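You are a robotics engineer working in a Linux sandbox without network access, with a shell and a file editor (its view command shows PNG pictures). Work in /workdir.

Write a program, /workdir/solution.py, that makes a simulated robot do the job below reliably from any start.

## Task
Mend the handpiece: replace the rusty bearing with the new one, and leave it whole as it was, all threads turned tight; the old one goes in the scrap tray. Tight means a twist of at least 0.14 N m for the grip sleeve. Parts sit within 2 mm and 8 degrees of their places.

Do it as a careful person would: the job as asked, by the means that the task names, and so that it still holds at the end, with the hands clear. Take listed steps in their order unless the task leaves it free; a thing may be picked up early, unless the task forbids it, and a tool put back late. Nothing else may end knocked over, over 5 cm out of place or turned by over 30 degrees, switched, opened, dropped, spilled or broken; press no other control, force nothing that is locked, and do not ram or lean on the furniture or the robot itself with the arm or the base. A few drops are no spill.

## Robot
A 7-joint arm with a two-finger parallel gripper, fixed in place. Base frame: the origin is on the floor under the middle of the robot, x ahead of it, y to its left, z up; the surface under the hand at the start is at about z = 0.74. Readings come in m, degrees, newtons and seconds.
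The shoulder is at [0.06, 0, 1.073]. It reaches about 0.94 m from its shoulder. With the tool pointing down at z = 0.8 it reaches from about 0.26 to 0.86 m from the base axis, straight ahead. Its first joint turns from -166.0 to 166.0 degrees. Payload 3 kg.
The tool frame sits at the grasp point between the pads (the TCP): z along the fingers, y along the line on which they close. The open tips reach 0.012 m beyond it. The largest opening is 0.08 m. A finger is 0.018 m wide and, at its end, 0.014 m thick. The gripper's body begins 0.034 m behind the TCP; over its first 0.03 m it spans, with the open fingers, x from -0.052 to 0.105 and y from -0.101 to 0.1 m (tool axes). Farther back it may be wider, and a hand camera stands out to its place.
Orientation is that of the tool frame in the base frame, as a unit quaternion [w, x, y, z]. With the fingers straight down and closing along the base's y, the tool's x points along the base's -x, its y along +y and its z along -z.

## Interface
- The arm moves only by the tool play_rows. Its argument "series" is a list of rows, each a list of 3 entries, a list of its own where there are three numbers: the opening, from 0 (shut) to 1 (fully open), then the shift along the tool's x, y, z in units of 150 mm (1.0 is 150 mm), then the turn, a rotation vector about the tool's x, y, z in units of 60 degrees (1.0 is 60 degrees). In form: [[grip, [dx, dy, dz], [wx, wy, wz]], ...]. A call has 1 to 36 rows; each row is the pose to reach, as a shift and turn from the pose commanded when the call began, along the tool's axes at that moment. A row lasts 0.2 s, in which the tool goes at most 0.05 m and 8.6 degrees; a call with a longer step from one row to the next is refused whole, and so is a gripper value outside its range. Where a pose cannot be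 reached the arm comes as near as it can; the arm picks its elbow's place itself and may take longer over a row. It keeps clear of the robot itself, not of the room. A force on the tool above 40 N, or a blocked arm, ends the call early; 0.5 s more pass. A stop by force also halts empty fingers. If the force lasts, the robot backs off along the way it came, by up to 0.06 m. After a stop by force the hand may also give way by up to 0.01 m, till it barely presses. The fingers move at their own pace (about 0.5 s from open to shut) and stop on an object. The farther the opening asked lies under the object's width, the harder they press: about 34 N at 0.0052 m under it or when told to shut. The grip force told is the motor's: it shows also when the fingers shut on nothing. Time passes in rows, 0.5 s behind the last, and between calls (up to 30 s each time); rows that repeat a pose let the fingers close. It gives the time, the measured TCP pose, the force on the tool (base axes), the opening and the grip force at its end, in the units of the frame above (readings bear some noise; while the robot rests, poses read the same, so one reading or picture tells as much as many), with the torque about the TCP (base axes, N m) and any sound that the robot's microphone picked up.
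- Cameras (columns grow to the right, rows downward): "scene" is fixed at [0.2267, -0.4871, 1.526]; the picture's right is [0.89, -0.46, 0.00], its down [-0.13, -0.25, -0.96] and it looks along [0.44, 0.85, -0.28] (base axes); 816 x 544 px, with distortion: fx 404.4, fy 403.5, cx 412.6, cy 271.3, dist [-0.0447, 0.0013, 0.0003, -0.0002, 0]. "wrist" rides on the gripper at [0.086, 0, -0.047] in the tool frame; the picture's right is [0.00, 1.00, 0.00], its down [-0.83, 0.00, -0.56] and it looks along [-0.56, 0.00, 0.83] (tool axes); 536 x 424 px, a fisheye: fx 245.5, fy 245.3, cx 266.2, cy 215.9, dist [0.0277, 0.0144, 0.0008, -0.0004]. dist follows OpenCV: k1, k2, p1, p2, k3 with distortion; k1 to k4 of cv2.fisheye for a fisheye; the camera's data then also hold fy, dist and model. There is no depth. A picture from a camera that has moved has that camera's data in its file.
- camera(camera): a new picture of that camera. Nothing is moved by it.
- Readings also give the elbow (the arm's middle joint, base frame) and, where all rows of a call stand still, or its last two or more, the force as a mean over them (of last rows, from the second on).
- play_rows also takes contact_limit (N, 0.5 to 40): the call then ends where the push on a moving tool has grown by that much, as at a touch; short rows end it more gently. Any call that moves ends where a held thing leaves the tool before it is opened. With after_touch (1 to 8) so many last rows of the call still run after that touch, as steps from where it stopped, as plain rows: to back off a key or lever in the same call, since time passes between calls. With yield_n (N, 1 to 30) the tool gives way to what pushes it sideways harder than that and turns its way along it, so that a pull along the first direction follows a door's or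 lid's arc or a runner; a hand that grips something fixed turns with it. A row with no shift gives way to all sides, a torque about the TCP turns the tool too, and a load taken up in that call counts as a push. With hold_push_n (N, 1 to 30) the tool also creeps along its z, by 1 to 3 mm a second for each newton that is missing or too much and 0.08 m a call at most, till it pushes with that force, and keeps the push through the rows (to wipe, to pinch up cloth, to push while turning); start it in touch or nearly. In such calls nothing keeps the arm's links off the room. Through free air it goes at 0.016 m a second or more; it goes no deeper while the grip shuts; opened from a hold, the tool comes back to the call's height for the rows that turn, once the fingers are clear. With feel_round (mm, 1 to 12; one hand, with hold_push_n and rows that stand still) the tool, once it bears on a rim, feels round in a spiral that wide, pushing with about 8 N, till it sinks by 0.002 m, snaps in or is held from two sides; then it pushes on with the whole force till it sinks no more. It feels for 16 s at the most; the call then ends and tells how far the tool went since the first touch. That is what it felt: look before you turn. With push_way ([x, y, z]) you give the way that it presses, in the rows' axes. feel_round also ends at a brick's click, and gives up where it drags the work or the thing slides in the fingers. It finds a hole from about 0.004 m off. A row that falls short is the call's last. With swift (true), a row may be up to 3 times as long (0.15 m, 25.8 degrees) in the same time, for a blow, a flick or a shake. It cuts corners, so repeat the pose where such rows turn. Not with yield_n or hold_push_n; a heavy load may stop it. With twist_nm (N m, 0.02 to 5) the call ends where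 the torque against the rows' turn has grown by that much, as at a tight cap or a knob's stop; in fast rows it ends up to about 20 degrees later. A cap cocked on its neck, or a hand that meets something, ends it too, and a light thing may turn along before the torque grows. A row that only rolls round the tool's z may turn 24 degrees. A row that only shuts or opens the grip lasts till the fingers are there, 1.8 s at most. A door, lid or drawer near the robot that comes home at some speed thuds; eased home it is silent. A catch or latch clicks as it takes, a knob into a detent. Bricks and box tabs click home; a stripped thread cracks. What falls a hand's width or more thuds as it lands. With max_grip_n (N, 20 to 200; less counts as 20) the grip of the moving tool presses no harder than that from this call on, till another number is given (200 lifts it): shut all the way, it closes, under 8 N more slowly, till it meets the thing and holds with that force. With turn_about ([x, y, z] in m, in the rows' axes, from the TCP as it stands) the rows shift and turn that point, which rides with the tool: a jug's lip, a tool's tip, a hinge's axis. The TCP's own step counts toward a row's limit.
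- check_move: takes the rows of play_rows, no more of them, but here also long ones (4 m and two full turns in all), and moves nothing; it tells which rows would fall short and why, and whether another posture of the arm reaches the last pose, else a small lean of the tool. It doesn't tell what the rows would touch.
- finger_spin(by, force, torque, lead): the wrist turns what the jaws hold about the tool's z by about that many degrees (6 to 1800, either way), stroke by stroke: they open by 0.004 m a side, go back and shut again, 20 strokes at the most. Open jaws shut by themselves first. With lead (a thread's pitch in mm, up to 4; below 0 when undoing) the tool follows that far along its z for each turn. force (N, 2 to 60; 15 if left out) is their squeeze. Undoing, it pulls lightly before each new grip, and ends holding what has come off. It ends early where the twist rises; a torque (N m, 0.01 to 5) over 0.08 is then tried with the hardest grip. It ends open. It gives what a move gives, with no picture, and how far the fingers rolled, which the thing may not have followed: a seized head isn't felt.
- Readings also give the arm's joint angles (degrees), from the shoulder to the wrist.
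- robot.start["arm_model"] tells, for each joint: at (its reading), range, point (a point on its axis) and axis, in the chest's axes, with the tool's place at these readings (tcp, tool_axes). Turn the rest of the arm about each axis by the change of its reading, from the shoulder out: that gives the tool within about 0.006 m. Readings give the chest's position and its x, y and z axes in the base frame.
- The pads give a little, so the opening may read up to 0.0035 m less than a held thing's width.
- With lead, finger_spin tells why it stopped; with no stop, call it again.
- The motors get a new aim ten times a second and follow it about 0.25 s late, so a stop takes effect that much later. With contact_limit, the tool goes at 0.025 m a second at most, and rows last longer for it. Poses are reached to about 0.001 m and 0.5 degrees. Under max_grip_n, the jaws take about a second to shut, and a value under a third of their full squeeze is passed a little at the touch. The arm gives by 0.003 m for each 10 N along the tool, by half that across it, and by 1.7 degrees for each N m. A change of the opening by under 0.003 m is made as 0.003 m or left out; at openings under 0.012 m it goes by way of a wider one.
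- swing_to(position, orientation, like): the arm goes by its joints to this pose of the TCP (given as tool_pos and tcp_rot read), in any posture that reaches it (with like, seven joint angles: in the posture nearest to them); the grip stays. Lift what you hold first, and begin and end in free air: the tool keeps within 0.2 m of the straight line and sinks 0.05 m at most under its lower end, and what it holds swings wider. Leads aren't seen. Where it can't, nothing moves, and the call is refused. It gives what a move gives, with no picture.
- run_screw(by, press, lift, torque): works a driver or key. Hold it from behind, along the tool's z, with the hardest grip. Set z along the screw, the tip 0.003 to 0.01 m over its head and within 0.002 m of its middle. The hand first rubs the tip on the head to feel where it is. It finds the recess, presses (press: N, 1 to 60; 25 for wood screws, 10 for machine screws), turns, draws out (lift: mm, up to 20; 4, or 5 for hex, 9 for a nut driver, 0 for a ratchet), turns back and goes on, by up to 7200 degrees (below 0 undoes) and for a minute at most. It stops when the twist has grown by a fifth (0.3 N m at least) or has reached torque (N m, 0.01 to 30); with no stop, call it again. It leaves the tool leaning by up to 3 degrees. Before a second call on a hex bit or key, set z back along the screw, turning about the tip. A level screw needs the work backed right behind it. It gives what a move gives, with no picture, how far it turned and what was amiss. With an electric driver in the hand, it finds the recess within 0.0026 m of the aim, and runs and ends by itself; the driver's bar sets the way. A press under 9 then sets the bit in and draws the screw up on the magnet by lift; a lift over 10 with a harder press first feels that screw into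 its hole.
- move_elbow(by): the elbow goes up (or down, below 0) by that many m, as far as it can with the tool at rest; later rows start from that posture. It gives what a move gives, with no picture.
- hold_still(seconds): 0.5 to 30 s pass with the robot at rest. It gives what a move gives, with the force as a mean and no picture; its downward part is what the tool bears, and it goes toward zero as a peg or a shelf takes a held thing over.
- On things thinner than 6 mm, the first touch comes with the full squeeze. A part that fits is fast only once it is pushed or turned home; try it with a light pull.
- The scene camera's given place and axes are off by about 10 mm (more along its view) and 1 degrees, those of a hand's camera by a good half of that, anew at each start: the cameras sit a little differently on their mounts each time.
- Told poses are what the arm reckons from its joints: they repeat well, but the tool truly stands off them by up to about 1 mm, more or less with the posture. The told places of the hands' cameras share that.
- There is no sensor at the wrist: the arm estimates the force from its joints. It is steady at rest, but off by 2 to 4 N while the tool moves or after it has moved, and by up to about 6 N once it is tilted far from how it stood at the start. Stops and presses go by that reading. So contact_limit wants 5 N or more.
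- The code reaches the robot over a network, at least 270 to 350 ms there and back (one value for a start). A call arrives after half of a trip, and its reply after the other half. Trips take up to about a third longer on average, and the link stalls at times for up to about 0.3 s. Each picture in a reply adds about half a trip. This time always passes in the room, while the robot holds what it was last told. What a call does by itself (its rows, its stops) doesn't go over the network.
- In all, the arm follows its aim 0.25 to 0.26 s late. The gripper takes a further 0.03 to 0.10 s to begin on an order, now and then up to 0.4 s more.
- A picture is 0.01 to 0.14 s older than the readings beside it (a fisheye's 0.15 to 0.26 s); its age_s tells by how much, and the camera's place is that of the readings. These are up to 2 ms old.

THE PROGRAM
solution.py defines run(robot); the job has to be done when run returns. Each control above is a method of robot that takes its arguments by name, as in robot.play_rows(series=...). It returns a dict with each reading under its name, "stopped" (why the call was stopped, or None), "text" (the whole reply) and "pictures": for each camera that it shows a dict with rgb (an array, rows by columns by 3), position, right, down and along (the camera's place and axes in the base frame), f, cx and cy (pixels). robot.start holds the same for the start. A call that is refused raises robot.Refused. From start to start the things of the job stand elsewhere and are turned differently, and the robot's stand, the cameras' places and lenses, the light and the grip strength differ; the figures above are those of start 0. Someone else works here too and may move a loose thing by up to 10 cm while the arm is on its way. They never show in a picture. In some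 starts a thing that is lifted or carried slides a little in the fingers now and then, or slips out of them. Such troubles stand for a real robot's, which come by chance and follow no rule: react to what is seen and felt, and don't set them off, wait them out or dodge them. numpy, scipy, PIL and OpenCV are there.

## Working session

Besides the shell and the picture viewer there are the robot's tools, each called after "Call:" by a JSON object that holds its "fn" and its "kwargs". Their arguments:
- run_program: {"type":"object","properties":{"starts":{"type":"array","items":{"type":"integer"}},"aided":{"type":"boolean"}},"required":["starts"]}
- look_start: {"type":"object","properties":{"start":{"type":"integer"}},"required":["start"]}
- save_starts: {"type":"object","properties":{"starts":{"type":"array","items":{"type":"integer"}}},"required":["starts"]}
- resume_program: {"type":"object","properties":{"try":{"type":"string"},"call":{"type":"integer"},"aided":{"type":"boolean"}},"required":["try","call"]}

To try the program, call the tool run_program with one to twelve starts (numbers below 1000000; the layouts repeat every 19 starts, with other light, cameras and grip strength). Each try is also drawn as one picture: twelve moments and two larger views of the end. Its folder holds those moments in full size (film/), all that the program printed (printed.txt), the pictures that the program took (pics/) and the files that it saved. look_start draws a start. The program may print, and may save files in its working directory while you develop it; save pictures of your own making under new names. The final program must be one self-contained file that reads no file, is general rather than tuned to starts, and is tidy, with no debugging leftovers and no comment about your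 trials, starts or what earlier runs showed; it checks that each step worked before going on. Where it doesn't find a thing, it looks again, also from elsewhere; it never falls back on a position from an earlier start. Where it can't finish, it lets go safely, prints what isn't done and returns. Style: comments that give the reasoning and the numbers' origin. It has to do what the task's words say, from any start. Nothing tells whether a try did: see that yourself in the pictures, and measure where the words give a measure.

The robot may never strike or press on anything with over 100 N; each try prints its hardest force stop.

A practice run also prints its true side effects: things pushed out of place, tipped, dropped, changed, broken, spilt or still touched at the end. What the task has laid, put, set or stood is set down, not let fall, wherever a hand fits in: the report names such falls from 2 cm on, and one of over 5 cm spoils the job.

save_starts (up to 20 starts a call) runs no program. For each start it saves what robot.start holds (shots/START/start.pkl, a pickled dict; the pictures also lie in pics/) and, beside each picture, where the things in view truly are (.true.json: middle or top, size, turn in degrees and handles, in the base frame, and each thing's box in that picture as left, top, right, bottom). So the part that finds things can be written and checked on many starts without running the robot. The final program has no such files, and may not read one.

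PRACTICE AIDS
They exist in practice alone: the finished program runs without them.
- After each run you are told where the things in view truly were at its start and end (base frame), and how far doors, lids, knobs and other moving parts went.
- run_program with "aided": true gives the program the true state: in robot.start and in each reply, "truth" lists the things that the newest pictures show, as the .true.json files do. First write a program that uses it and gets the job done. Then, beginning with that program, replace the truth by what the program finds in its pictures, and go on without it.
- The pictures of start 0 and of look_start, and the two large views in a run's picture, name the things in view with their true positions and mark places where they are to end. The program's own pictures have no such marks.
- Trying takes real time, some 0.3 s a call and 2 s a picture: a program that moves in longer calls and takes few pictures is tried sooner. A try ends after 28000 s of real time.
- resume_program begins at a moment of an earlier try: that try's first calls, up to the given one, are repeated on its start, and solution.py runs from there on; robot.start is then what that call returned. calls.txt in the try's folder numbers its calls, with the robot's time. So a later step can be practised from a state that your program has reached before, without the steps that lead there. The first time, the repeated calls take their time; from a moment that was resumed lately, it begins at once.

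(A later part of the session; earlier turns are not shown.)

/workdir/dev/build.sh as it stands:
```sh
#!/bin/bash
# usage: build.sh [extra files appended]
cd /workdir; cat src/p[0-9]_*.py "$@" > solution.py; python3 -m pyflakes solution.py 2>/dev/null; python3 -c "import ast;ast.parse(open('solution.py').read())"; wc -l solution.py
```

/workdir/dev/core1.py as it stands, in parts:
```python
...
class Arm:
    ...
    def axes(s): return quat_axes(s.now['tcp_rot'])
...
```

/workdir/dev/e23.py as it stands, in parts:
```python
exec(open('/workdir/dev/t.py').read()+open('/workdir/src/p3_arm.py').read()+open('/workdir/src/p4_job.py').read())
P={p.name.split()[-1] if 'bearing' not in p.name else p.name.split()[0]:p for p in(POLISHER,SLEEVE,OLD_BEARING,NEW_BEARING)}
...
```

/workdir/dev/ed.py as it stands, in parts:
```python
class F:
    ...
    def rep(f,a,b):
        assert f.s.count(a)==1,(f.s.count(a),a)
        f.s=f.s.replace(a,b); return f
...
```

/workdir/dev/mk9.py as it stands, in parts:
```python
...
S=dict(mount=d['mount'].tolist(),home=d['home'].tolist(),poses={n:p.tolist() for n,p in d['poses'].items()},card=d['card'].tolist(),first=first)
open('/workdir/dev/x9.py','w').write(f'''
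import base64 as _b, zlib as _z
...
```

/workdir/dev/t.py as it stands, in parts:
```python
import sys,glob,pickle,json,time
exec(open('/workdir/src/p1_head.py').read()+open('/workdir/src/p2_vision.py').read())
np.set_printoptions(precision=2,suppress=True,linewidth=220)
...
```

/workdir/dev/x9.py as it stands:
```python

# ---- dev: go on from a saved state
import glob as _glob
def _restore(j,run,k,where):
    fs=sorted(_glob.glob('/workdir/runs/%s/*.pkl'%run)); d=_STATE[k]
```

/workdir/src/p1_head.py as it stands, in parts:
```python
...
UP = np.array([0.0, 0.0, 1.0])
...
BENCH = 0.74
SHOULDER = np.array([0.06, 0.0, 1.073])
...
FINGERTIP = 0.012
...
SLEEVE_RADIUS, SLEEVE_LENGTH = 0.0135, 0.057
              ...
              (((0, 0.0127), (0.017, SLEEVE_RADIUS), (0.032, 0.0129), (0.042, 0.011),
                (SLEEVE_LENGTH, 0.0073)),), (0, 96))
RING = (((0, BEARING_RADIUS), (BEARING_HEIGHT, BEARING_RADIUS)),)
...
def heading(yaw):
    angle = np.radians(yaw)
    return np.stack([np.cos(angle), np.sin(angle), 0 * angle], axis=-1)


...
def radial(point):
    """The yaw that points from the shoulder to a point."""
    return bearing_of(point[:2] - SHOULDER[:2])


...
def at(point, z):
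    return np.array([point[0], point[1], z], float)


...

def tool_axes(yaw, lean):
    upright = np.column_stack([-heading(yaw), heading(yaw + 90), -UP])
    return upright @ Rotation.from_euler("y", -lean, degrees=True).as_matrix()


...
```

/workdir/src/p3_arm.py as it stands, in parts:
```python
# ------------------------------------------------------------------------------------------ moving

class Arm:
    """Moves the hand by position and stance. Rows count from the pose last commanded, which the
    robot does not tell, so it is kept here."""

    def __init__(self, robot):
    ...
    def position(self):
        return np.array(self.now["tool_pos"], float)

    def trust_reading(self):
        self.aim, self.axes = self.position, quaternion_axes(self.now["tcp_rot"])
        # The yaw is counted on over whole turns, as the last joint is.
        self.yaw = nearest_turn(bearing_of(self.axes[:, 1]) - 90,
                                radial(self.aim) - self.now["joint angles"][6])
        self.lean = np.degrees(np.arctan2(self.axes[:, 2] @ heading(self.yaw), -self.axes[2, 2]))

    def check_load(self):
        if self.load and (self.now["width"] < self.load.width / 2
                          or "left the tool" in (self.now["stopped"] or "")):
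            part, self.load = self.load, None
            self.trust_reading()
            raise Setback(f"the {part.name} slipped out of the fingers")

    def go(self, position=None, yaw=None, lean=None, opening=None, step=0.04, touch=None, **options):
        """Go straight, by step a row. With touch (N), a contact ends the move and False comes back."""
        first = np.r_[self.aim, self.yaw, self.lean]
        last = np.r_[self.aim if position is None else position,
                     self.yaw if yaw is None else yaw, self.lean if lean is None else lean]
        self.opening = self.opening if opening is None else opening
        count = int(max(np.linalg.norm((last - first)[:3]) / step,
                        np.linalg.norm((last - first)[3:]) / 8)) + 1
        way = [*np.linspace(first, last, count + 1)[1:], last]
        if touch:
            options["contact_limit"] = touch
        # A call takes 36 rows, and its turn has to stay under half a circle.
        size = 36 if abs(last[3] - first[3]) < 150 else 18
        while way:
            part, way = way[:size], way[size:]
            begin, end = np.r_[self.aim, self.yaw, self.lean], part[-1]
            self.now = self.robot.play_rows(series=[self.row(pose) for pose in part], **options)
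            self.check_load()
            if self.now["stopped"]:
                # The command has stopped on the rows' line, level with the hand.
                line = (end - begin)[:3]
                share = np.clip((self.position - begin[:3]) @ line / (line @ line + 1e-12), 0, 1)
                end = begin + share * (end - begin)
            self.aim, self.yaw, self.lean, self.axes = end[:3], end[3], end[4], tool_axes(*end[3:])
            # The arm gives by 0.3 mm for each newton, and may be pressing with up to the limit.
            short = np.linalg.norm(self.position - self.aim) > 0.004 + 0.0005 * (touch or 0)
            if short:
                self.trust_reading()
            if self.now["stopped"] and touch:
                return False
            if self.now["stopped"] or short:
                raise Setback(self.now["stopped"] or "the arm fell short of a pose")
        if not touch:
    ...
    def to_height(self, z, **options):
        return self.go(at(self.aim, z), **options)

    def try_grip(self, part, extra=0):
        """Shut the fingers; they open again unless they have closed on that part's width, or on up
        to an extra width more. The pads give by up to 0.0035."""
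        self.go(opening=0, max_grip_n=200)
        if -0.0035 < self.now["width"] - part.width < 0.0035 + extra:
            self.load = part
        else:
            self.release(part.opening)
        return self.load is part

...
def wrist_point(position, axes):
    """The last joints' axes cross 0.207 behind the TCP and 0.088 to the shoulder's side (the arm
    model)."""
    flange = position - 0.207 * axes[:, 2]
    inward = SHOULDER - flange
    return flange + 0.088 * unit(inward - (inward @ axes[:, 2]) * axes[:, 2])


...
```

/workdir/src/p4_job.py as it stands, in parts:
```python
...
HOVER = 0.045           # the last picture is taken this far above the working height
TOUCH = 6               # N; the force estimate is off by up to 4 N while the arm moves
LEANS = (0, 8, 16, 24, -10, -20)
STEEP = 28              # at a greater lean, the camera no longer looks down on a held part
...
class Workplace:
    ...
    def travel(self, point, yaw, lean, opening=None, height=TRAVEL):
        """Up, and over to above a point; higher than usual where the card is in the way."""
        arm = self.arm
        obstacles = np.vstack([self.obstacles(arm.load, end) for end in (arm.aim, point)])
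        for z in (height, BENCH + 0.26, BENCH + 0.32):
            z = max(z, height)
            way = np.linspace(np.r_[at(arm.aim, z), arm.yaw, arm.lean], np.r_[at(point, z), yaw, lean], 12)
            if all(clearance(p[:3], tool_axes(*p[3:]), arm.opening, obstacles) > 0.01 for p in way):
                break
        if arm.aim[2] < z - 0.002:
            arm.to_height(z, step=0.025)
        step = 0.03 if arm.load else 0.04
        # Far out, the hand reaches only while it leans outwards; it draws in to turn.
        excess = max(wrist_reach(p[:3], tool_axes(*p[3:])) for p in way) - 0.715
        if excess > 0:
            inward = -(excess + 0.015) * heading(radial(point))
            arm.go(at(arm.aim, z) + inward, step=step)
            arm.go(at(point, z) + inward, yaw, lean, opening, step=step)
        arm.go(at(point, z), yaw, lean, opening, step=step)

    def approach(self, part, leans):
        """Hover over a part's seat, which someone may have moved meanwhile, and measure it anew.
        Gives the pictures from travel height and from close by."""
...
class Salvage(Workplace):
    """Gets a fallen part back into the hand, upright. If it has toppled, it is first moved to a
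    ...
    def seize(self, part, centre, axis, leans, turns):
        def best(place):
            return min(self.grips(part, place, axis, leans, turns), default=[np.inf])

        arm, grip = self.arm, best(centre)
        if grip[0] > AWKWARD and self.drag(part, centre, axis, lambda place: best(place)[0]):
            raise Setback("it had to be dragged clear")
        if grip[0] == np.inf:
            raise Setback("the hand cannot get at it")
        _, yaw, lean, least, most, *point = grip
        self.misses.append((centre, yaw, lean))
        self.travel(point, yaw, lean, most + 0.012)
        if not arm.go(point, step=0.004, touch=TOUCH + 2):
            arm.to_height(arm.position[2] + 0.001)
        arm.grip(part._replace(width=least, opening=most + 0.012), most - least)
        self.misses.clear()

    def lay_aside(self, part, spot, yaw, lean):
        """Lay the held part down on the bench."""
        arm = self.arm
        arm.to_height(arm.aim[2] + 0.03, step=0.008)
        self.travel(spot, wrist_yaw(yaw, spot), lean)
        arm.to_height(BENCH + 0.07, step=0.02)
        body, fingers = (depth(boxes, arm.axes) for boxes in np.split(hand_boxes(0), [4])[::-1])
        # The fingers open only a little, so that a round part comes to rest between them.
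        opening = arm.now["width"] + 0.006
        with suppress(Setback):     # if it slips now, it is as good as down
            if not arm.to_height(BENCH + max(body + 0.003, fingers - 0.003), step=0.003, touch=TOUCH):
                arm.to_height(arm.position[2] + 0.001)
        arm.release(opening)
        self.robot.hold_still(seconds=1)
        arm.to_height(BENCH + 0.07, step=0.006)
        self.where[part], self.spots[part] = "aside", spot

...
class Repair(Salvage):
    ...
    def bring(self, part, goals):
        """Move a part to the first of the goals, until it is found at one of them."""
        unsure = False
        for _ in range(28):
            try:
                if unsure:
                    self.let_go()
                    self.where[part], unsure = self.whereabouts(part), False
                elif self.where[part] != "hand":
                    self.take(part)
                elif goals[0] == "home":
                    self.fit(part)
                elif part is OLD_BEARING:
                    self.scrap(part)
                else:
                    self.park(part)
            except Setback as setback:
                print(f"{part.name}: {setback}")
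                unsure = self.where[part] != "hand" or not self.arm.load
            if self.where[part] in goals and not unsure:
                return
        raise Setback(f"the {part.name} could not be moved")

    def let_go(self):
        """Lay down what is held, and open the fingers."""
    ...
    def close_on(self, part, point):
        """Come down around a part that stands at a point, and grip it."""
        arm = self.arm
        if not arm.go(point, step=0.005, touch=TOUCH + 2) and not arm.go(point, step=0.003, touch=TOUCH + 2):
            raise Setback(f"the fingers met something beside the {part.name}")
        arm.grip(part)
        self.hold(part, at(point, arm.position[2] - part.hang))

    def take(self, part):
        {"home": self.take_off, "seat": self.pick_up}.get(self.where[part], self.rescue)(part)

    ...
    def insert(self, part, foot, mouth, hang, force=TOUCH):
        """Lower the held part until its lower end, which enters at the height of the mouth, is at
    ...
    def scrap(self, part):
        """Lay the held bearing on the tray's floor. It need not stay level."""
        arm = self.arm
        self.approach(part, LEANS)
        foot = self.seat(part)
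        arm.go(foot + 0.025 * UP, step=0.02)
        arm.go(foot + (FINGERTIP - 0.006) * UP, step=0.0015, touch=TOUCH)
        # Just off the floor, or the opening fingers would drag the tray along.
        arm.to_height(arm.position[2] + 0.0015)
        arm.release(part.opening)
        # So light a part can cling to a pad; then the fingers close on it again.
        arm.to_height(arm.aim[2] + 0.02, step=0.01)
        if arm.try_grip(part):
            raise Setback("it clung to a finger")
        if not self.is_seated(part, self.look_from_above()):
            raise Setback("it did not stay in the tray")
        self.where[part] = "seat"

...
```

```bash
cd /workdir; cat dev/ed.py; cat > /tmp/ed1.py <<'E'
import sys; sys.path.insert(0,'/workdir/dev')
from ed import F
with F('p1_head.py') as f:
    f.rep("(SLEEVE_LENGTH, 0.0073)),), (0, 96))","(SLEEVE_LENGTH, 0.0073)),), (0, 96, 180))")
with F('p3_arm.py') as f:
    f.rep('''    def try_grip(self, part, extra=0):''','''    def sink(self, point, step, touch=TOUCH):
        """Go down to a point; False if the hand is stopped on the way. A single touch may be no more
        than noise in the force estimate, so it has to come twice at the same height."""
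        for _ in range(5):
            before = self.position[2]
            if self.go(point, step=step, touch=touch):
                return True
            if before - self.position[2] < 0.001:
                break
        return False

    def raise_elbow(self):
        """A steep lean leaves the elbow swung aside, and with it the forearm low beside the hand."""
        side = heading(radial(wrist_point(self.aim, self.axes)) + 90)
        if abs((self.now["elbow"] - SHOULDER) @ side) > 0.1:
            self.now = self.robot.move_elbow(by=0.2)
            self.check_load()

    def try_grip(self, part, extra=0):''')
    f.rep('''# ------------------------------------------------------------------------------------------ moving

''','''# ------------------------------------------------------------------------------------------ moving

TOUCH = 6   # N; the force estimate is off by up to 4 N while the arm moves


''')
with F('p4_job.py') as f:
    f.rep('''TOUCH = 6               # N; the force estimate is off by up to 4 N while the arm moves
''','')
    f.rep('''        arm.go(at(point, z), yaw, lean, opening, step=step)

''','''        arm.go(at(point, z), yaw, lean, opening, step=step)
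        arm.raise_elbow()

''')
    f.rep('''        if not arm.go(point, step=0.004, touch=TOUCH + 2):
            arm.to_height(arm.position[2] + 0.001)
''','''        if not arm.sink(point, 0.004, TOUCH + 2):
            arm.to_height(arm.position[2] + 0.001)
''')
    f.rep('''            if not arm.to_height(BENCH + max(body + 0.003, fingers - 0.003), step=0.003, touch=TOUCH):
''','''            if not arm.sink(at(arm.aim, BENCH + max(body + 0.003, fingers - 0.003)), 0.003):
''')
    f.rep('''        if not arm.go(point, step=0.005, touch=TOUCH + 2) and not arm.go(point, step=0.003, touch=TOUCH + 2):
''','''        if not arm.sink(point, 0.005, TOUCH + 2):
''')
    f.rep('''        arm.go(foot + (FINGERTIP - 0.006) * UP, step=0.0015, touch=TOUCH)
''','''        arm.sink(foot + (FINGERTIP - 0.006) * UP, 0.0015)
''')
    f.rep('''        unsure = False
        for _ in range(28):''','''        unsure, failures = False, 0
        for _ in range(28):''')
    f.rep('''                    self.take(part)
                elif goals[0] == "home":''','''                    self.take(part)
                    failures = 0
                elif failures > 1:
                    self.let_go()   # it may sit askew in the fingers, so it is taken afresh
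                elif goals[0] == "home":''')
    f.rep('''                unsure = self.where[part] != "hand" or not self.arm.load
''','''                unsure, failures = self.where[part] != "hand" or not self.arm.load, failures + 1
''')
E
python3 /tmp/ed1.py; dev/build.sh; grep -n "sink\|raise_elbow" solution.py; grep -n "touch.*Setback\|met something" runs/0[45]*/printed.txt | head
```

```text
class F:
    def __init__(f,name): f.p='/workdir/src/'+name; f.s=open(f.p).read()
    def rep(f,a,b):
        assert f.s.count(a)==1,(f.s.count(a),a)
        f.s=f.s.replace(a,b); return f
    def between(f,a,b,new):
        assert f.s.count(a)==1,(f.s.count(a),a)
        i=f.s.index(a); j=f.s.index(b,i) if b else len(f.s); f.s=f.s[:i]+new+f.s[j:]; return f
    def __enter__(f): return f
    def __exit__(f,t,*a):
        if t is None: open(f.p,'w').write(f.s)
1625 solution.py
651:    def sink(self, point, step, touch=TOUCH):
662:    def raise_elbow(self):
1011:        arm.raise_elbow()
1250:        if not arm.sink(point, 0.004, TOUCH + 2):
1265:            if not arm.sink(at(arm.aim, BENCH + max(body + 0.003, fingers - 0.003)), 0.003):
1363:        if not arm.sink(point, 0.005, TOUCH + 2):
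1511:        arm.sink(foot + (FINGERTIP - 0.006) * UP, 0.0015)
```

```bash
cd /workdir; sed -i 's/elif failures > 1:/elif failures == 2:/' src/p4_job.py; python3 dev/mk9.py 060_start81 14 SLEEVE seat,astray,seat,home 5; dev/build.sh dev/debug.py dev/x9.py >/dev/null; awk '$2>1228 && $2<1243' runs/062_start81/calls.txt
```

```text
/workdir/runs/060_start81/014_bring-park-look_from_above.pkl 48 173.5 s camera

521 1228.4 s play_rows
522 1230.2 s hold_still
523 1231.7 s play_rows
524 1233.9 s play_rows
525 1235.4 s play_rows
526 1241.1 s play_rows
527 1241.4 s camera
```

Call:
{"fn": "resume_program", "kwargs": {"try": "062_start81", "call": 524, "aided": true}}

```text
start 81: the program ran to its end; ended at 1238 s after 1 calls; force stops 0; side effects: motor sleeve on the floor; picture: runs/063_start81/film.png
truly, at the start (base frame, m): new bearing middle [0.513, 0.483, 0.765], turned -31.0 degrees; grip sleeve middle [0.359, 0.571, 0.853], turned -45.0 degrees; rubber polisher middle [0.359, 0.571, 0.892], turned -45.0 degrees; scrap tray top [0.381, 0.4, 0.744], turned -146.0 degrees
truly, at the end (base frame, m): new bearing middle [0.513, 0.483, 0.765], turned -31.0 degrees; grip sleeve middle [0.095, 0.635, 0.013], turned -6.0 degrees; rubber polisher middle [0.267, 0.663, 0.768], turned -85.0 degrees; rusty bearing middle [0.359, 0.571, 0.861], turned -45.0 degrees; scrap tray top [0.381, 0.4, 0.744], turned -146.0 degrees; scrap tray middle [0.381, 0.4, 0.751], turned -146.0 degrees; bearing holder middle [0.534, 0.471, 0.753], turned -31.0 degrees
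~~~~~~~^^^^^^
  File "solution.py", line 1369, in take
    {"home": self.take_off, "seat": self.pick_up}.get(self.where[part], self.rescue)(part)
    ~~~~~~~~~~~~~~~~~~~~~~~~~~~~~~~~~~~~~~~~~~~~~~~~~~~~~~~~~~~~~~~~~~~~~~~~~~~~~~~~^^^^^^
  File "solution.py", line 1274, in rescue
    arm, (centre, axis) = self.arm, self.find(part)
                                    ~~~~~~~~~^^^^^^
  File "solution.py", line 1148, in find
    views = self.revisit()
  File "solution.py", line 908, in revisit
    self.travel(earlier.tcp, nearest_turn(earlier.yaw, self.home[2]), 0, FULL_OPENING, earlier.tcp[2])
    ~~~~~~~~~~~^^^^^^^^^^^^^^^^^^^^^^^^^^^^^^^^^^^^^^^^^^^^^^^^^^^^^^^^^^^^^^^^^^^^^^^^^^^^^^^^^^^^^^^
  File "solution.py", line 1002, in travel
    arm.to_height(z, step=0.025)
    ~~~~~~~~~~~~~^^^^^^^^^^^^^^^
  File "solution.py", line 649, in to_height
    return self.go(at(self.aim, z), **options)
           ~~~~~~~^^^^^^^^^^^^^^^^^^^^^^^^^^^^
  File "solution.py", line 622, in go
    self.now = self.robot.play_rows(series=[self.row(pose) for pose in part], **options)
               ~~~~~~~~~~~~~~~~~~~~^^^^^^^^^^^^^^^^^^^^^^^^^^^^^^^^^^^^^^^^^^^^^^^^^^^^^
  File "solution.py", line 1642, in call
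    out=getattr(s.r,name)(**kw); w=_who()
           ~~~~~~~~~~~~^^
Refused: row 1 steps farther than a row can; nothing moved
```

```bash
cd /workdir; ls runs/063_start81 runs/063_start81/pics | head -30; cat runs/063_start81/log.txt | cut -c1-200; tail -5 runs/063_start81/calls.txt; cat runs/063_start81/pics/*wrist.json | head -40
```

```text
runs/063_start81:
calls.txt
film
film.png
log.txt
printed.txt
solution.py
mount [-1.9  4.2 -2.8 -2.2  2.1 -4. ] home [ 0.35874348  0.57094472 44.72512117] {'board': array([2.46164947e-01, 6.83389295e-01, 3.14956281e+02]), 'holder': array([  0.53334458,   0.46939766, 329.280
520 1230.2 s play_rows
521 1231.7 s play_rows
522 1233.5 s hold_still
523 1234.9 s play_rows
524 1237.2 s play_rowsls: cannot access 'runs/063_start81/pics': No such file or directory
cat: 'runs/063_start81/pics/*wrist.json': No such file or directory
```

View /workdir/runs/063_start81/film.png

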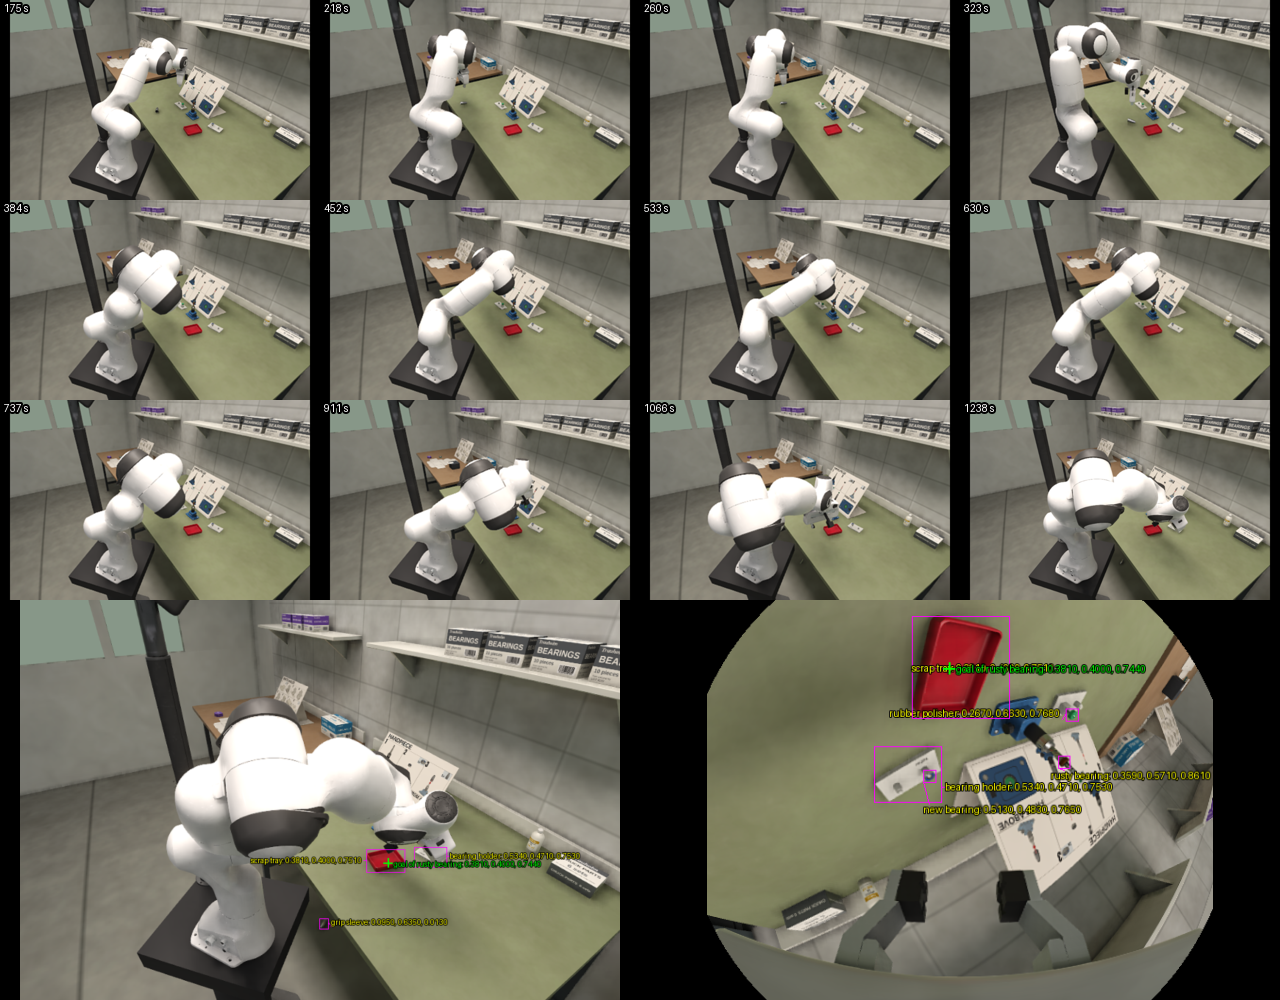

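```bash
cd /workdir; cat > /tmp/ed2.py <<'E'
import sys; sys.path.insert(0,'/workdir/dev')
from ed import F
with F('p1_head.py') as f:
    f.rep('''def tool_axes(yaw, lean):
    upright = np.column_stack([-heading(yaw), heading(yaw + 90), -UP])
    return upright @ Rotation.from_euler("y", -lean, degrees=True).as_matrix()
''','''def tool_axes(yaw, lean, roll=0):
    upright = np.column_stack([-heading(yaw), heading(yaw + 90), -UP])
    return upright @ Rotation.from_euler("XY", [roll, -lean], degrees=True).as_matrix()
''')
with F('p3_arm.py') as f:
    f.rep('''        self.lean = np.degrees(np.arctan2(self.axes[:, 2] @ heading(self.yaw), -self.axes[2, 2]))
''','''        # An arm that was stopped or fell short may also have rolled sideways; the next move undoes that.
        upright = Rotation.from_matrix(tool_axes(self.yaw, 0).T @ self.axes)
        self.roll, self.lean, _ = upright.as_euler("XYZ", degrees=True) * [1, -1, 0]
''')
    f.rep('''        first = np.r_[self.aim, self.yaw, self.lean]
        last = np.r_[self.aim if position is None else position,
                     self.yaw if yaw is None else yaw, self.lean if lean is None else lean]
''','''        first = np.r_[self.aim, self.yaw, self.lean, self.roll]
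        last = np.r_[self.aim if position is None else position,
                     self.yaw if yaw is None else yaw, self.lean if lean is None else lean, 0]
''')
    f.rep('''            begin, end = np.r_[self.aim, self.yaw, self.lean], part[-1]
''','''            begin, end = np.r_[self.aim, self.yaw, self.lean, self.roll], part[-1]
''')
    f.rep('''            self.aim, self.yaw, self.lean, self.axes = end[:3], end[3], end[4], tool_axes(*end[3:])
''','''            self.aim, (self.yaw, self.lean, self.roll), self.axes = end[:3], end[3:], tool_axes(*end[3:])
''')
E
python3 /tmp/ed2.py; python3 - <<'E'
import numpy as np
exec(open('/workdir/src/p1_head.py').read()); exec(open('/workdir/src/p3_arm.py').read())
rng=np.random.default_rng(0); worst=0
for _ in range(300):
    y,l,r=rng.uniform(-100,200),rng.uniform(-58,58),rng.uniform(-40,40)
    q=Rotation.from_matrix(tool_axes(y,l,r)).as_quat()
    class R: 
        start=dict(tool_pos=[.4,.3,1],tcp_rot=[q[3],*q[:3]],width=.08,**{'joint angles':[0]*6+[radial(np.array([.4,.3]))-y]})
        def play_rows(s,series,**k):
            global worst
            rs=[Rotation.identity()]+[Rotation.from_rotvec(np.array(x[2])*60,degrees=True) for x in series]
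            worst=max(worst,max(np.degrees((a.inv()*b).magnitude()) for a,b in zip(rs,rs[1:])))
            return dict(R.start,stopped=None)
    a=Arm(R()); assert np.allclose([a.yaw,a.lean,a.roll],[y,l,r]),([a.yaw,a.lean,a.roll],[y,l,r])
    a.go(None,rng.uniform(-100,200),rng.uniform(-58,58))
print('largest row turn',worst)
E
```

```text
largest row turn 9.808666335853161
```

```bash
cd /workdir; cat > /tmp/ed3.py <<'E'
import sys; sys.path.insert(0,'/workdir/dev')
from ed import F
with F('p3_arm.py') as f:
    f.rep('''        count = int(max(np.linalg.norm((last - first)[:3]) / step,
                        np.linalg.norm((last - first)[3:]) / 8)) + 1
''','''        # A row may turn by 8.6 degrees; in a rolled hand, yaw and lean add up to more.
        count = int(max(np.linalg.norm((last - first)[:3]) / step,
                        np.linalg.norm((last - first)[3:]) / 8 * (1 + abs(self.roll) / 90))) + 1
''')
E
python3 /tmp/ed3.py; python3 dev/mk9.py 060_start81 14 SLEEVE seat,astray,home,seat 5
cat > dev/x12.py <<'E'
_find=Salvage.find; _FL=[1]
def _find2(self,part):
    c,a=_find(self,part)
    if _FL and self.where[part]=='aside' and abs(a[2])<0.5:
        _FL.pop(); a=a*[-1,-1,1]; print('FLIPPED')
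    return c,a
Salvage.find=_find2
E
dev/build.sh dev/debug.py dev/x9.py dev/x12.py >/dev/null
```

```text
/workdir/runs/060_start81/014_bring-park-look_from_above.pkl 48 173.5 s camera
```

Call:
{"fn": "resume_program", "kwargs": {"try": "059_start81", "call": 47, "aided": true}}

```text
start 81: the program ran to its end; ended at 1440 s after 773 calls; force stops 0; side effects: motor sleeve is still touched; picture: runs/064_start81/film.png
truly, at the start (base frame, m): new bearing middle [0.513, 0.483, 0.765], turned -31.0 degrees; grip sleeve middle [0.359, 0.571, 0.853], turned -45.0 degrees; rubber polisher middle [0.359, 0.571, 0.892], turned -45.0 degrees; scrap tray top [0.381, 0.4, 0.744], turned -146.0 degrees
truly, at the end (base frame, m): new bearing middle [0.513, 0.483, 0.765], turned -31.0 degrees; grip sleeve middle [0.356, 0.568, 0.924], turned 72.0 degrees; rubber polisher middle [0.267, 0.663, 0.768], turned -85.0 degrees; rusty bearing middle [0.359, 0.571, 0.861], turned -45.0 degrees; scrap tray top [0.381, 0.4, 0.744], turned -146.0 degrees; parts board middle [0.247, 0.684, 0.754], turned -45.0 degrees; leaflet middle [0.409, 0.786, 0.873], turned -48.0 degrees; scrap tray middle [0.381, 0.4, 0.751], turned -146.0 degrees; bearing holder middle [0.534, 0.471, 0.753], turned -31.0 degrees
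  truth [([-0.065, 0.626, 0.753], 96)]
grip sleeve: the grip sleeve slipped out of the fingers
  truth [([-0.092, 0.747, 0.753], 96)]
grip sleeve: the grip sleeve slipped out of the fingers
  truth [([-0.222, 0.759, 0.753], 96)]
  truth [([0.22, 0.452, 0.753], 96)]
FLIPPED
now hand
put on the grip sleeve
grip sleeve: it would not go into its place
grip sleeve: it would not go into its place
grip sleeve: the arm fell short of a pose
grip sleeve: the arm fell short of a pose
grip sleeve: the arm fell short of a pose
grip sleeve: the arm fell short of a pose
grip sleeve: the arm fell short of a pose
grip sleeve: the arm fell short of a pose
grip sleeve: the arm fell short of a pose
grip sleeve: the arm fell short of a pose
grip sleeve: the arm fell short of a pose
grip sleeve: the arm fell short of a pose
grip sleeve: the arm fell short of a pose
grip sleeve: the arm fell short of a pose
grip sleeve: the arm fell short of a pose
grip sleeve: the arm fell short of a pose
grip sleeve: the arm fell short of a pose
grip sleeve: the arm fell short of a pose
grip sleeve: the arm fell short of a pose
grip sleeve: it would not go into its place
grip sleeve: it would not go into its place
grip sleeve: it would not go into its place
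grip sleeve: it would not go into its place
grip sleeve: it would not go into its place
grip sleeve: it would not go into its place
grip sleeve: it would not go into its place
grip sleeve: it would not go into its place
grip sleeve: it would not go into its place
Traceback (most recent call last):
  File "solution.py", line 1683, in run
    try: _plain_run(r)
         ~~~~~~~~~~^^^
  File "solution.py", line 1703, in _plain_run
    for name,step in j.steps()[5:]: print(name); step()
                                                 ~~~~^^
  File "solution.py", line 1597, in <lambda>
    ("put on the grip sleeve", lambda: self.bring(SLEEVE, ("home",))),
                                       ~~~~~~~~~~^^^^^^^^^^^^^^^^^^^
  File "solution.py", line 1335, in bring
    raise Setback(f"the {part.name} could not be moved")
<run_path>.Setback: the grip sleeve could not be moved
```

```bash
cd /workdir; grep -n "" runs/064_start81/log.txt | grep -v "fit/insert\|revisit\|inspect\|track" | cut -c1-230 | sed -n 1,150p
```

```text
21:     > fit_part ['grip sleeve'] (0.31, array([-0.0657,  0.6237,  0.7531]), 'tilt', 96, 'az', -176)
22:     > fit_part ['grip sleeve'] (0.31, array([-0.0658,  0.6238,  0.7531]), 'tilt', 96, 'az', -175)
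23:     > fit_part ['grip sleeve'] (0.21, array([0.2683, 0.6619, 0.7811]), 'tilt', 28, 'az', -86)
24:     > fit_part ['grip sleeve'] (0.21, array([-0.0799,  0.6189,  0.7529]), 'tilt', 97, 'az', -173)
37:     > fit_part ['grip sleeve'] (0.4, array([-0.0657,  0.6252,  0.7537]), 'tilt', 96, 'az', 29)
38:     > fit_part ['grip sleeve'] (0.4, array([-0.0658,  0.6251,  0.7536]), 'tilt', 96, 'az', 30)
39:     > fit_part ['grip sleeve'] (0.4, array([-0.0656,  0.6251,  0.7536]), 'tilt', 97, 'az', 30)
40: 255.5 rescue/seize/travel play [-0.0656, 0.6241, 0.9403] y-139 l0 F [1.1, -0.5, -0.5] T -0.08 w 0.08 0.0 J3 9   
41: 260.0 rescue/seize/travel play [-0.0658, 0.6244, 0.9404] y78 l0 F [0.9, -0.2, -1.5] T -0.16 w 0.038 0.0 J3 -14   
42: 262.3 rescue/seize/travel play [-0.0658, 0.6247, 0.94] y30 l0 F [0.7, 1.7, -0.3] T 0.02 w 0.038 0.0 J3 -22   
43: 270.4 rescue/seize/sink play [-0.0658, 0.6249, 0.7972] y30 l0 F [0.6, -1.6, 1.7] T -0.09 w 0.038 0.0 J3 -17 8  
44: 273.6 rescue/seize/sink play [-0.0657, 0.6245, 0.7534] y30 l0 F [1.1, -0.2, 0.4] T 0.0 w 0.038 0.0 J3 -14 8  
45: 275.1 seize/grip/try_grip play [-0.0657, 0.6248, 0.7538] y30 l0 F [1.1, 0.5, 0.2] T 0.03 w 0.0258 41.3 J3 -14   
46:     > stance grip sleeve [0.2187 0.4509 0.77  ] [ 10.43  -5.27 -55.  ]
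47: 277.2 take/rescue/lay_aside play [-0.0662, 0.6249, 0.7835] y30 l0 F [1.2, -0.7, 1.9] T -0.18 w 0.0 32.1 J3 -16  row 5: the held thing left the tool; the commanded pose is n 
48: 278.7 bring/let_go play [-0.0662, 0.6249, 0.7834] y30 l0 F [1.2, -0.7, 1.9] T -0.18 w 0.0299 0.1 J3 -16   
49:     > stance grip sleeve [0.3587 0.5709 0.8595] [ 0.   44.73  0.  ]
50: 281.3 whereabouts/over_home/travel play [-0.0663, 0.6248, 0.9406] y30 l0 F [0.4, -1.4, -1.9] T -0.09 w 0.0299 0.0 J3 -19   
51: 284.6 whereabouts/over_home/travel play [0.3588, 0.5705, 0.9401] y45 l0 F [0.7, -0.5, -0.7] T -0.05 w 0.0421 0.0 J3 -28   
52:   pic 011_bring-whereabouts 
53:     > is_home ['grip sleeve'] False
54:     > stance grip sleeve [0.2279 0.6996 0.7815] [0.4  4.73 0.  ]
55: 288.4 whereabouts/approach/travel play [0.2275, 0.6993, 0.9396] y5 l0 F [1.3, 1.3, 0.6] T -0.09 w 0.0421 0.2 J3 -30   
56:   pic 012_bring-whereabouts-approach 
58: 290.8 bring/whereabouts/approach play [0.228, 0.7013, 0.8263] y5 l0 F [1.0, 1.8, 0.0] T 0.02 w 0.0421 0.0 J3 -25   
59:   pic 013_bring-whereabouts-approach 
60:     > is_seated ['grip sleeve'] False
61:     > whereabouts ['grip sleeve'] astray
81:     > fit_part ['grip sleeve'] (0.31, array([-0.0918,  0.7459,  0.7531]), 'tilt', 96, 'az', -20)
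82:     > fit_part ['grip sleeve'] (0.31, array([-0.0917,  0.7457,  0.7531]), 'tilt', 96, 'az', -21)
83:     > fit_part ['grip sleeve'] (0.25, array([-0.1135,  0.7559,  0.7531]), 'tilt', 96, 'az', 153)
84:     > fit_part ['grip sleeve'] (0.22, array([0.2677, 0.6588, 0.7808]), 'tilt', 33, 'az', -93)
96:     > fit_part ['grip sleeve'] (0.42, array([-0.0926,  0.7465,  0.7533]), 'tilt', 96, 'az', -19)
97:     > fit_part ['grip sleeve'] (0.42, array([-0.0925,  0.7465,  0.7533]), 'tilt', 96, 'az', -19)
98:     > fit_part ['grip sleeve'] (0.42, array([-0.0926,  0.7465,  0.7532]), 'tilt', 96, 'az', -19)
99:     > fit_part ['grip sleeve'] (0.41, array([-0.0923,  0.7463,  0.7535]), 'tilt', 97, 'az', -19)
100: 371.9 rescue/seize/travel play [-0.0896, 0.735, 0.94] y-139 l0 F [-0.5, -1.0, -0.1] T 0.05 w 0.08 0.1 J3 12   
101: 376.4 rescue/seize/travel play [-0.0917, 0.7459, 0.9407] y79 l0 F [1.1, -0.1, -0.9] T -0.15 w 0.069 0.1 J3 -12   
102: 377.6 rescue/seize/travel play [-0.0925, 0.7465, 0.9396] y71 l0 F [2.5, 0.0, 1.9] T 0.0 w 0.069 0.1 J3 -13   
103: 385.7 rescue/seize/sink play [-0.0923, 0.7463, 0.7971] y71 l0 F [0.2, 0.2, 0.0] T 0.04 w 0.069 0.1 J3 -10 8  
104: 388.9 rescue/seize/sink play [-0.0921, 0.7463, 0.7535] y71 l0 F [0.6, 0.3, 0.0] T -0.02 w 0.069 0.1 J3 -11 8  
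105: 390.4 seize/grip/try_grip play [-0.0921, 0.7463, 0.7534] y71 l0 F [0.7, 0.4, -0.1] T -0.02 w 0.0575 41.0 J3 -11   
106:     > stance grip sleeve [0.2187 0.4509 0.77  ] [ 10.43  -5.27 -55.  ]
107: 392.3 take/rescue/lay_aside play [-0.0921, 0.747, 0.7833] y71 l0 F [0.3, -0.5, -0.7] T -0.05 w 0.0575 40.9 J3 -11   
108: 394.6 rescue/lay_aside/travel play [-0.0924, 0.7463, 0.9393] y71 l0 F [1.9, 0.3, -1.4] T -0.16 w 0.0 30.9 J3 -11  row 8: the held thing left the tool; the commanded pose is n ['heard: thud']
109: 395.9 bring/let_go play [-0.0924, 0.7464, 0.9391] y71 l0 F [2.0, 0.5, -1.1] T -0.17 w 0.0299 0.1 J3 -11   
110:     > stance grip sleeve [0.3587 0.5709 0.8595] [ 0.   44.73  0.  ]
111: 399.7 whereabouts/over_home/travel play [0.3591, 0.5709, 0.9393] y45 l0 F [3.2, -0.5, 0.1] T 0.07 w 0.0421 0.1 J3 -24   
112:   pic 025_bring-whereabouts 
113:     > is_home ['grip sleeve'] False
114:     > stance grip sleeve [0.2278 0.7001 0.7815] [0.4  4.73 0.  ]
115: 403.6 whereabouts/approach/travel play [0.2277, 0.7001, 0.9394] y5 l0 F [1.4, -0.9, -0.3] T 0.02 w 0.0421 0.1 J3 -27   
116:   pic 026_bring-whereabouts-approach 
119: 406.1 bring/whereabouts/approach play [0.2276, 0.7012, 0.8265] y5 l0 F [-0.7, 0.4, 0.2] T 0.01 w 0.0421 0.1 J3 -24   
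120:   pic 027_bring-whereabouts-approach 
121:     > is_seated ['grip sleeve'] False
122:     > whereabouts ['grip sleeve'] astray
143:     > fit_part ['grip sleeve'] (0.32, array([-0.2211,  0.7572,  0.7531]), 'tilt', 96, 'az', 150)
144:     > fit_part ['grip sleeve'] (0.32, array([-0.2215,  0.7576,  0.7531]), 'tilt', 96, 'az', 151)
145:     > fit_part ['grip sleeve'] (0.22, array([0.2656, 0.6596, 0.7805]), 'tilt', 36, 'az', -82)
146:     > fit_part ['grip sleeve'] (0.14, array([0.0639, 1.2711, 0.7531]), 'tilt', 96, 'az', 43)
147:     > fit_part ['grip sleeve'] (0.12, array([1.0357, 0.2466, 0.7531]), 'tilt', 96, 'az', -134)
148:     > fit_part ['grip sleeve'] (0.1, array([0.4326, 0.6281, 0.7531]), 'tilt', 96, 'az', -41)
160:     > fit_part ['grip sleeve'] (0.41, array([-0.2226,  0.7583,  0.7531]), 'tilt', 96, 'az', 150)
161:     > fit_part ['grip sleeve'] (0.41, array([-0.2226,  0.7583,  0.7531]), 'tilt', 96, 'az', 150)
162:     > fit_part ['grip sleeve'] (0.41, array([-0.2224,  0.7582,  0.7532]), 'tilt', 96, 'az', 150)
163: 490.9 rescue/seize/travel play [-0.2009, 0.703, 0.9401] y-130 l0 F [1.2, -1.7, 0.5] T -0.05 w 0.08 0.0 J3 24   
164: 494.1 rescue/seize/travel play [-0.2226, 0.7582, 0.9403] y-210 l10 F [1.4, 0.4, -1.9] T 0.01 w 0.038 0.1 J3 14   
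165: 502.2 rescue/seize/sink play [-0.2223, 0.7584, 0.7976] y-210 l10 F [1.7, -0.7, -1.2] T -0.03 w 0.038 0.1 J3 12 8  
166: 505.4 rescue/seize/sink play [-0.2228, 0.7582, 0.7541] y-210 l10 F [0.4, 0.4, -0.5] T 0.03 w 0.038 0.0 J3 12 8  
167: 506.9 seize/grip/try_grip play [-0.2228, 0.7581, 0.7542] y-210 l10 F [0.3, 0.3, -0.4] T 0.03 w 0.0253 41.1 J3 12   
168:     > stance grip sleeve [0.2187 0.4509 0.77  ] [ 10.43  -5.27 -55.  ]
169: 508.8 take/rescue/lay_aside play [-0.2227, 0.758, 0.7846] y-210 l10 F [1.7, -1.5, -1.0] T -0.18 w 0.0253 40.8 J3 12   
170: 511.2 rescue/lay_aside/travel play [-0.2223, 0.7581, 0.9403] y-210 l10 F [1.5, -0.5, -2.7] T -0.07 w 0.0253 41.6 J3 14   
171: 515.9 rescue/lay_aside/travel play [0.1755, 0.4818, 0.939] y10 l10 F [0.4, 1.3, -1.5] T -0.08 w 0.0253 40.8 J3 -19   
172: 517.3 rescue/lay_aside/travel play [0.2183, 0.4513, 0.9391] y-5 l10 F [0.0, -0.6, -0.7] T 0.01 w 0.0253 40.9 J3 -21   
173: 519.8 take/rescue/lay_aside play [0.2189, 0.4515, 0.8096] y-5 l10 F [1.9, -0.1, 0.1] T 0.11 w 0.0253 41.0 J3 -23   
174: 524.7 rescue/lay_aside/sink play [0.2189, 0.4514, 0.7543] y-5 l10 F [0.4, -0.4, 1.2] T -0.03 w 0.0253 40.9 J3 -18 6 row 20: touch; the commanded pose now lies on the row's line 
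175: 526.1 rescue/lay_aside/sink play [0.219, 0.4514, 0.7542] y-5 l10 F [0.9, -0.6, 0.6] T -0.01 w 0.0253 41.7 J3 -18 6 row 3: touch; the commanded pose now lies on the row's line, 
176: 527.3 take/rescue/lay_aside play [0.2189, 0.4513, 0.7549] y-5 l10 F [1.1, -0.4, 0.9] T -0.01 w 0.0253 40.8 J3 -19   
177: 528.8 rescue/lay_aside/release play [0.2189, 0.4513, 0.7549] y-5 l10 F [1.1, -0.4, 1.1] T -0.01 w 0.0315 0.1 J3 -19   
178: 530.6 take/rescue/lay_aside hold [0.2189, 0.4513, 0.7549] y-5 l10 F [1.1, -0.5, 1.2] T 0.0 w 0.0315 0.1 J3 -19   
179: 533.7 take/rescue/lay_aside play [0.2189, 0.4513, 0.8102] y-5 l10 F [0.6, -0.6, -0.5] T -0.08 w 0.0315 0.1 J3 -23   
192:     > fit_part ['grip sleeve'] (0.39, array([0.2191, 0.4516, 0.7531]), 'tilt', 96, 'az', -6)
193:     > fit_part ['grip sleeve'] (0.39, array([0.219 , 0.4516, 0.7531]), 'tilt', 96, 'az', -6)
194:     > fit_part ['grip sleeve'] (0.39, array([0.2191, 0.4516, 0.7531]), 'tilt', 96, 'az', -6)
195: 572.0 rescue/seize/travel play [0.2196, 0.4509, 0.94] y-169 l0 F [1.7, -1.9, -1.2] T -0.11 w 0.0798 0.1 J3 -18   
196: 574.3 rescue/seize/travel play [0.2151, 0.4521, 0.9395] y-186 l40 F [0.1, 0.1, 0.9] T -0.02 w 0.038 0.0 J3 -10   
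197: 582.4 rescue/seize/sink play [0.2148, 0.4525, 0.7961] y-186 l40 F [-0.7, 0.4, 0.1] T -0.02 w 0.038 0.1 J3 -16 8  
198: 585.4 rescue/seize/sink play [0.2147, 0.452, 0.7556] y-186 l40 F [0.7, 0.3, 0.4] T 0.04 w 0.038 0.1 J3 -18 8  
199: 586.9 seize/grip/try_grip play [0.2146, 0.452, 0.7558] y-186 l40 F [0.4, -0.2, 0.9] T 0.04 w 0.026 41.0 J3 -18   
200: 588.8 bring/take/rescue play [0.2147, 0.452, 0.786] y-186 l40 F [-0.3, 0.3, 0.6] T -0.01 w 0.026 41.0 J3 -17   
201: 591.2 take/rescue/travel play [0.2154, 0.4524, 0.9394] y-186 l40 F [-0.6, 2.0, -0.2] T -0.03 w 0.026 41.2 J3 -13   
202: 596.0 take/rescue/travel play [0.2722, 0.6039, 0.9398] y71 l56 F [0.4, 1.9, -2.6] T -0.15 w 0.026 41.2 J3 -28   
203:     > stance grip sleeve [0.3587 0.5709 0.8595] [ 7.   44.73 56.  ]
204: 598.0 fit/over_home/travel play [0.3586, 0.5716, 0.9395] y45 l56 F [0.9, 0.9, -3.8] T 0.01 w 0.026 41.0 J3 -59   
205: 599.2 over_home/travel/raise_elbow move [0.3587, 0.5716, 0.9397] y45 l56 F [1.4, 0.8, -3.2] T 0.02 w 0.026 40.9 J3 -59   
206:   pic 042_bring-fit [('grip s', [0.362, 0.575, 0.936], 169)]
260:     > stance grip sleeve [0.3587 0.5709 0.8595] [ 7.   44.73 56.  ]
261: 671.6 fit/over_home/travel play [0.3583, 0.5713, 0.9399] y45 l56 F [-0.6, 1.5, -1.1] T -0.08 w 0.026 40.8 J3 -66   
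262: 672.9 fit/over_home/travel play [0.3591, 0.5715, 0.9397] y45 l56 F [-1.3, 0.1, -0.6] T -0.08 w 0.026 41.7 J3 -66   
263: 674.5 over_home/travel/raise_elbow move [0.3589, 0.571, 0.9396] y45 l56 F [0.2, 0.4, -2.3] T -0.05 w 0.026 41.6 J3 -60   
264:   pic 043_bring-fit [('grip s', [0.362, 0.574, 0.937], 171)]
318:     > stance grip sleeve [0.2187 0.4509 0.77  ] [ 1.5  44.73 12.  ]
319: 750.4 bring/let_go/lay_aside play [0.3591, 0.5711, 0.955] y45 l56 F [1.4, 0.0, -0.1] T 0.08 w 0.026 41.6 J3 -66   
320: 753.0 let_go/lay_aside/travel play [0.2448, 0.4726, 0.9427] y45 l20 F [0.4, -0.3, -0.5] T -0.01 w 0.026 41.1 J3 -3   
321:     > stance grip sleeve [0.3587 0.5709 0.8595] [ 2.54 44.73 20.32]
322: 754.2 fit/over_home/travel play [0.2573, 0.4829, 0.9406] y45 l21 F [-1.1, -0.4, -0.1] T -0.05 w 0.026 41.0 J3 -2   
323:     > stance grip sleeve [0.3587 0.5709 0.8595] [ 2.59 44.73 20.69]
324: 755.5 fit/over_home/travel play [0.2706, 0.4932, 0.9388] y45 l21 F [0.6, 1.0, -0.6] T 0.09 w 0.026 41.0 J3 -1   
325:     > stance grip sleeve [0.3587 0.5709 0.8595] [ 2.67 44.73 21.38]
326: 756.7 fit/over_home/travel play [0.2791, 0.4994, 0.9374] y45 l22 F [-1.7, -0.1, 0.2] T -0.07 w 0.026 40.9 J3 -1   
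327:     > stance grip sleeve [0.3587 0.5709 0.8595] [ 2.72 44.73 21.79]
328: 758.3 fit/over_home/travel play [0.2784, 0.4988, 0.9392] y45 l22 F [0.3, 0.8, -0.3] T -0.01 w 0.026 40.9 J3 -2   
329: 759.4 fit/over_home/travel play [0.2785, 0.4988, 0.9392] y45 l22 F [0.4, 0.8, -0.2] T 0.0 w 0.026 41.0 J3 -2   
330:     > stance grip sleeve [0.3587 0.5709 0.8595] [ 2.8  44.73 22.37]
331: 760.6 fit/over_home/travel play [0.2917, 0.5089, 0.9374] y45 l23 F [1.1, -1.2, -1.0] T 0.08 w 0.026 41.4 J3 -1   
332:     > stance grip sleeve [0.3587 0.5709 0.8595] [ 2.89 44.73 23.09]
333: 762.0 fit/over_home/travel play [0.2917, 0.5089, 0.9392] y45 l23 F [-0.3, 0.3, -0.3] T -0.14 w 0.026 40.5 J3 -1   
334: 763.0 fit/over_home/travel play [0.2999, 0.5151, 0.9384] y45 l24 F [-0.3, -0.1, -1.6] T -0.1 w 0.026 40.9 J3 -1   
335:     > stance grip sleeve [0.3587 0.5709 0.8595] [ 2.94 44.73 23.53]
336: 764.4 fit/over_home/travel play [0.3063, 0.5219, 0.9371] y45 l24 F [0.1, -0.9, -2.5] T 0.03 w 0.026 41.2 J3 -0   
337:     > stance grip sleeve [0.3587 0.5709 0.8595] [ 3.   44.73 24.04]
338: 765.8 fit/over_home/travel play [0.307, 0.5208, 0.9392] y45 l24 F [0.7, -1.0, -1.9] T -0.04 w 0.026 41.1 J3 -0   
339: 767.0 fit/over_home/travel play [0.3091, 0.5237, 0.9391] y45 l25 F [0.4, -2.2, -1.4] T 0.05 w 0.026 41.2 J3 -0   
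340:     > stance grip sleeve [0.3587 0.5709 0.8595] [ 3.07 44.73 24.57]
341: 768.3 fit/over_home/travel play [0.3184, 0.5304, 0.9381] y45 l25 F [-0.1, 0.5, -1.5] T -0.1 w 0.026 40.7 J3 1   
342:     > stance grip sleeve [0.3587 0.5709 0.8595] [ 3.1  44.73 24.83]
343: 769.5 fit/over_home/travel play [0.3243, 0.5358, 0.9373] y45 l25 F [-0.6, -0.6, -0.1] T 0.01 w 0.026 41.1 J3 1   
344:     > stance grip sleeve [0.3587 0.5709 0.8595] [ 3.18 44.73 25.48]
345: 771.7 fit/over_home/travel play [0.324, 0.5352, 0.9396] y45 l26 F [0.3, -1.2, -1.3] T 0.05 w 0.026 40.3 J3 -4   
346: 773.5 fit/over_home/travel play [0.324, 0.5352, 0.9396] y45 l26 F [0.4, -1.4, -1.3] T 0.06 w 0.026 41.5 J3 -4   
347:     > stance grip sleeve [0.3587 0.5709 0.8595] [ 3.22 44.73 25.75]
348: 774.8 fit/over_home/travel play [0.3328, 0.5427, 0.9382] y45 l26 F [1.2, -0.2, 0.8] T 0.06 w 0.026 41.1 J3 -3   
349:     > stance grip sleeve [0.3587 0.5709 0.8595] [ 3.31 44.73 26.47]
350: 776.0 fit/over_home/travel play [0.3388, 0.5491, 0.9372] y45 l27 F [1.3, -1.2, -1.9] T 0.17 w 0.026 41.1 J3 -3   
351:     > stance grip sleeve [0.3587 0.5709 0.8595] [ 3.39 44.73 27.1 ]
352: 777.5 fit/over_home/travel play [0.3391, 0.548, 0.9394] y45 l27 F [0.3, -1.9, 0.0] T 0.12 w 0.026 41.2 J3 -3   
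353: 778.5 fit/over_home/travel play [0.3451, 0.5546, 0.9383] y45 l28 F [0.1, -1.2, -1.8] T 0.19 w 0.026 40.4 J3 -2   
354:     > stance grip sleeve [0.3587 0.5709 0.8595] [ 3.46 44.73 27.64]
355: 779.8 fit/over_home/travel play [0.3512, 0.561, 0.9376] y45 l28 F [-0.8, -1.8, -0.3] T 0.01 w 0.026 40.8 J3 -2   
356:     > stance grip sleeve [0.3587 0.5709 0.8595] [ 3.54 44.73 28.32]
357: 781.2 fit/over_home/travel play [0.3513, 0.561, 0.9402] y45 l28 F [-1.3, -0.1, -0.2] T -0.02 w 0.026 40.8 J3 -2   
358: 782.3 fit/over_home/travel play [0.3538, 0.5634, 0.9398] y45 l29 F [-0.9, 0.3, 0.1] T -0.05 w 0.026 40.8 J3 -2   
359:     > stance grip sleeve [0.3587 0.5709 0.8595] [ 3.61 44.73 28.87]
360: 783.9 fit/over_home/travel play [0.3582, 0.5692, 0.9384] y45 l29 F [0.4, -0.9, 1.4] T 0.06 w 0.026 40.2 J3 -2   
361:   pic 044_bring-fit [('grip s', [0.359, 0.569, 0.935], 154)]
413:     > stance grip sleeve [0.3587 0.5709 0.8595] [ 3.61 44.73 28.87]
414: 855.8 fit/over_home/travel play [0.3575, 0.5693, 0.9391] y45 l30 F [0.5, 0.2, -1.4] T 0.01 w 0.026 41.3 J3 -2   
415: 857.2 fit/over_home/travel play [0.3587, 0.5696, 0.9391] y45 l30 F [-0.1, 0.0, -1.0] T -0.05 w 0.026 41.0 J3 -2   
```

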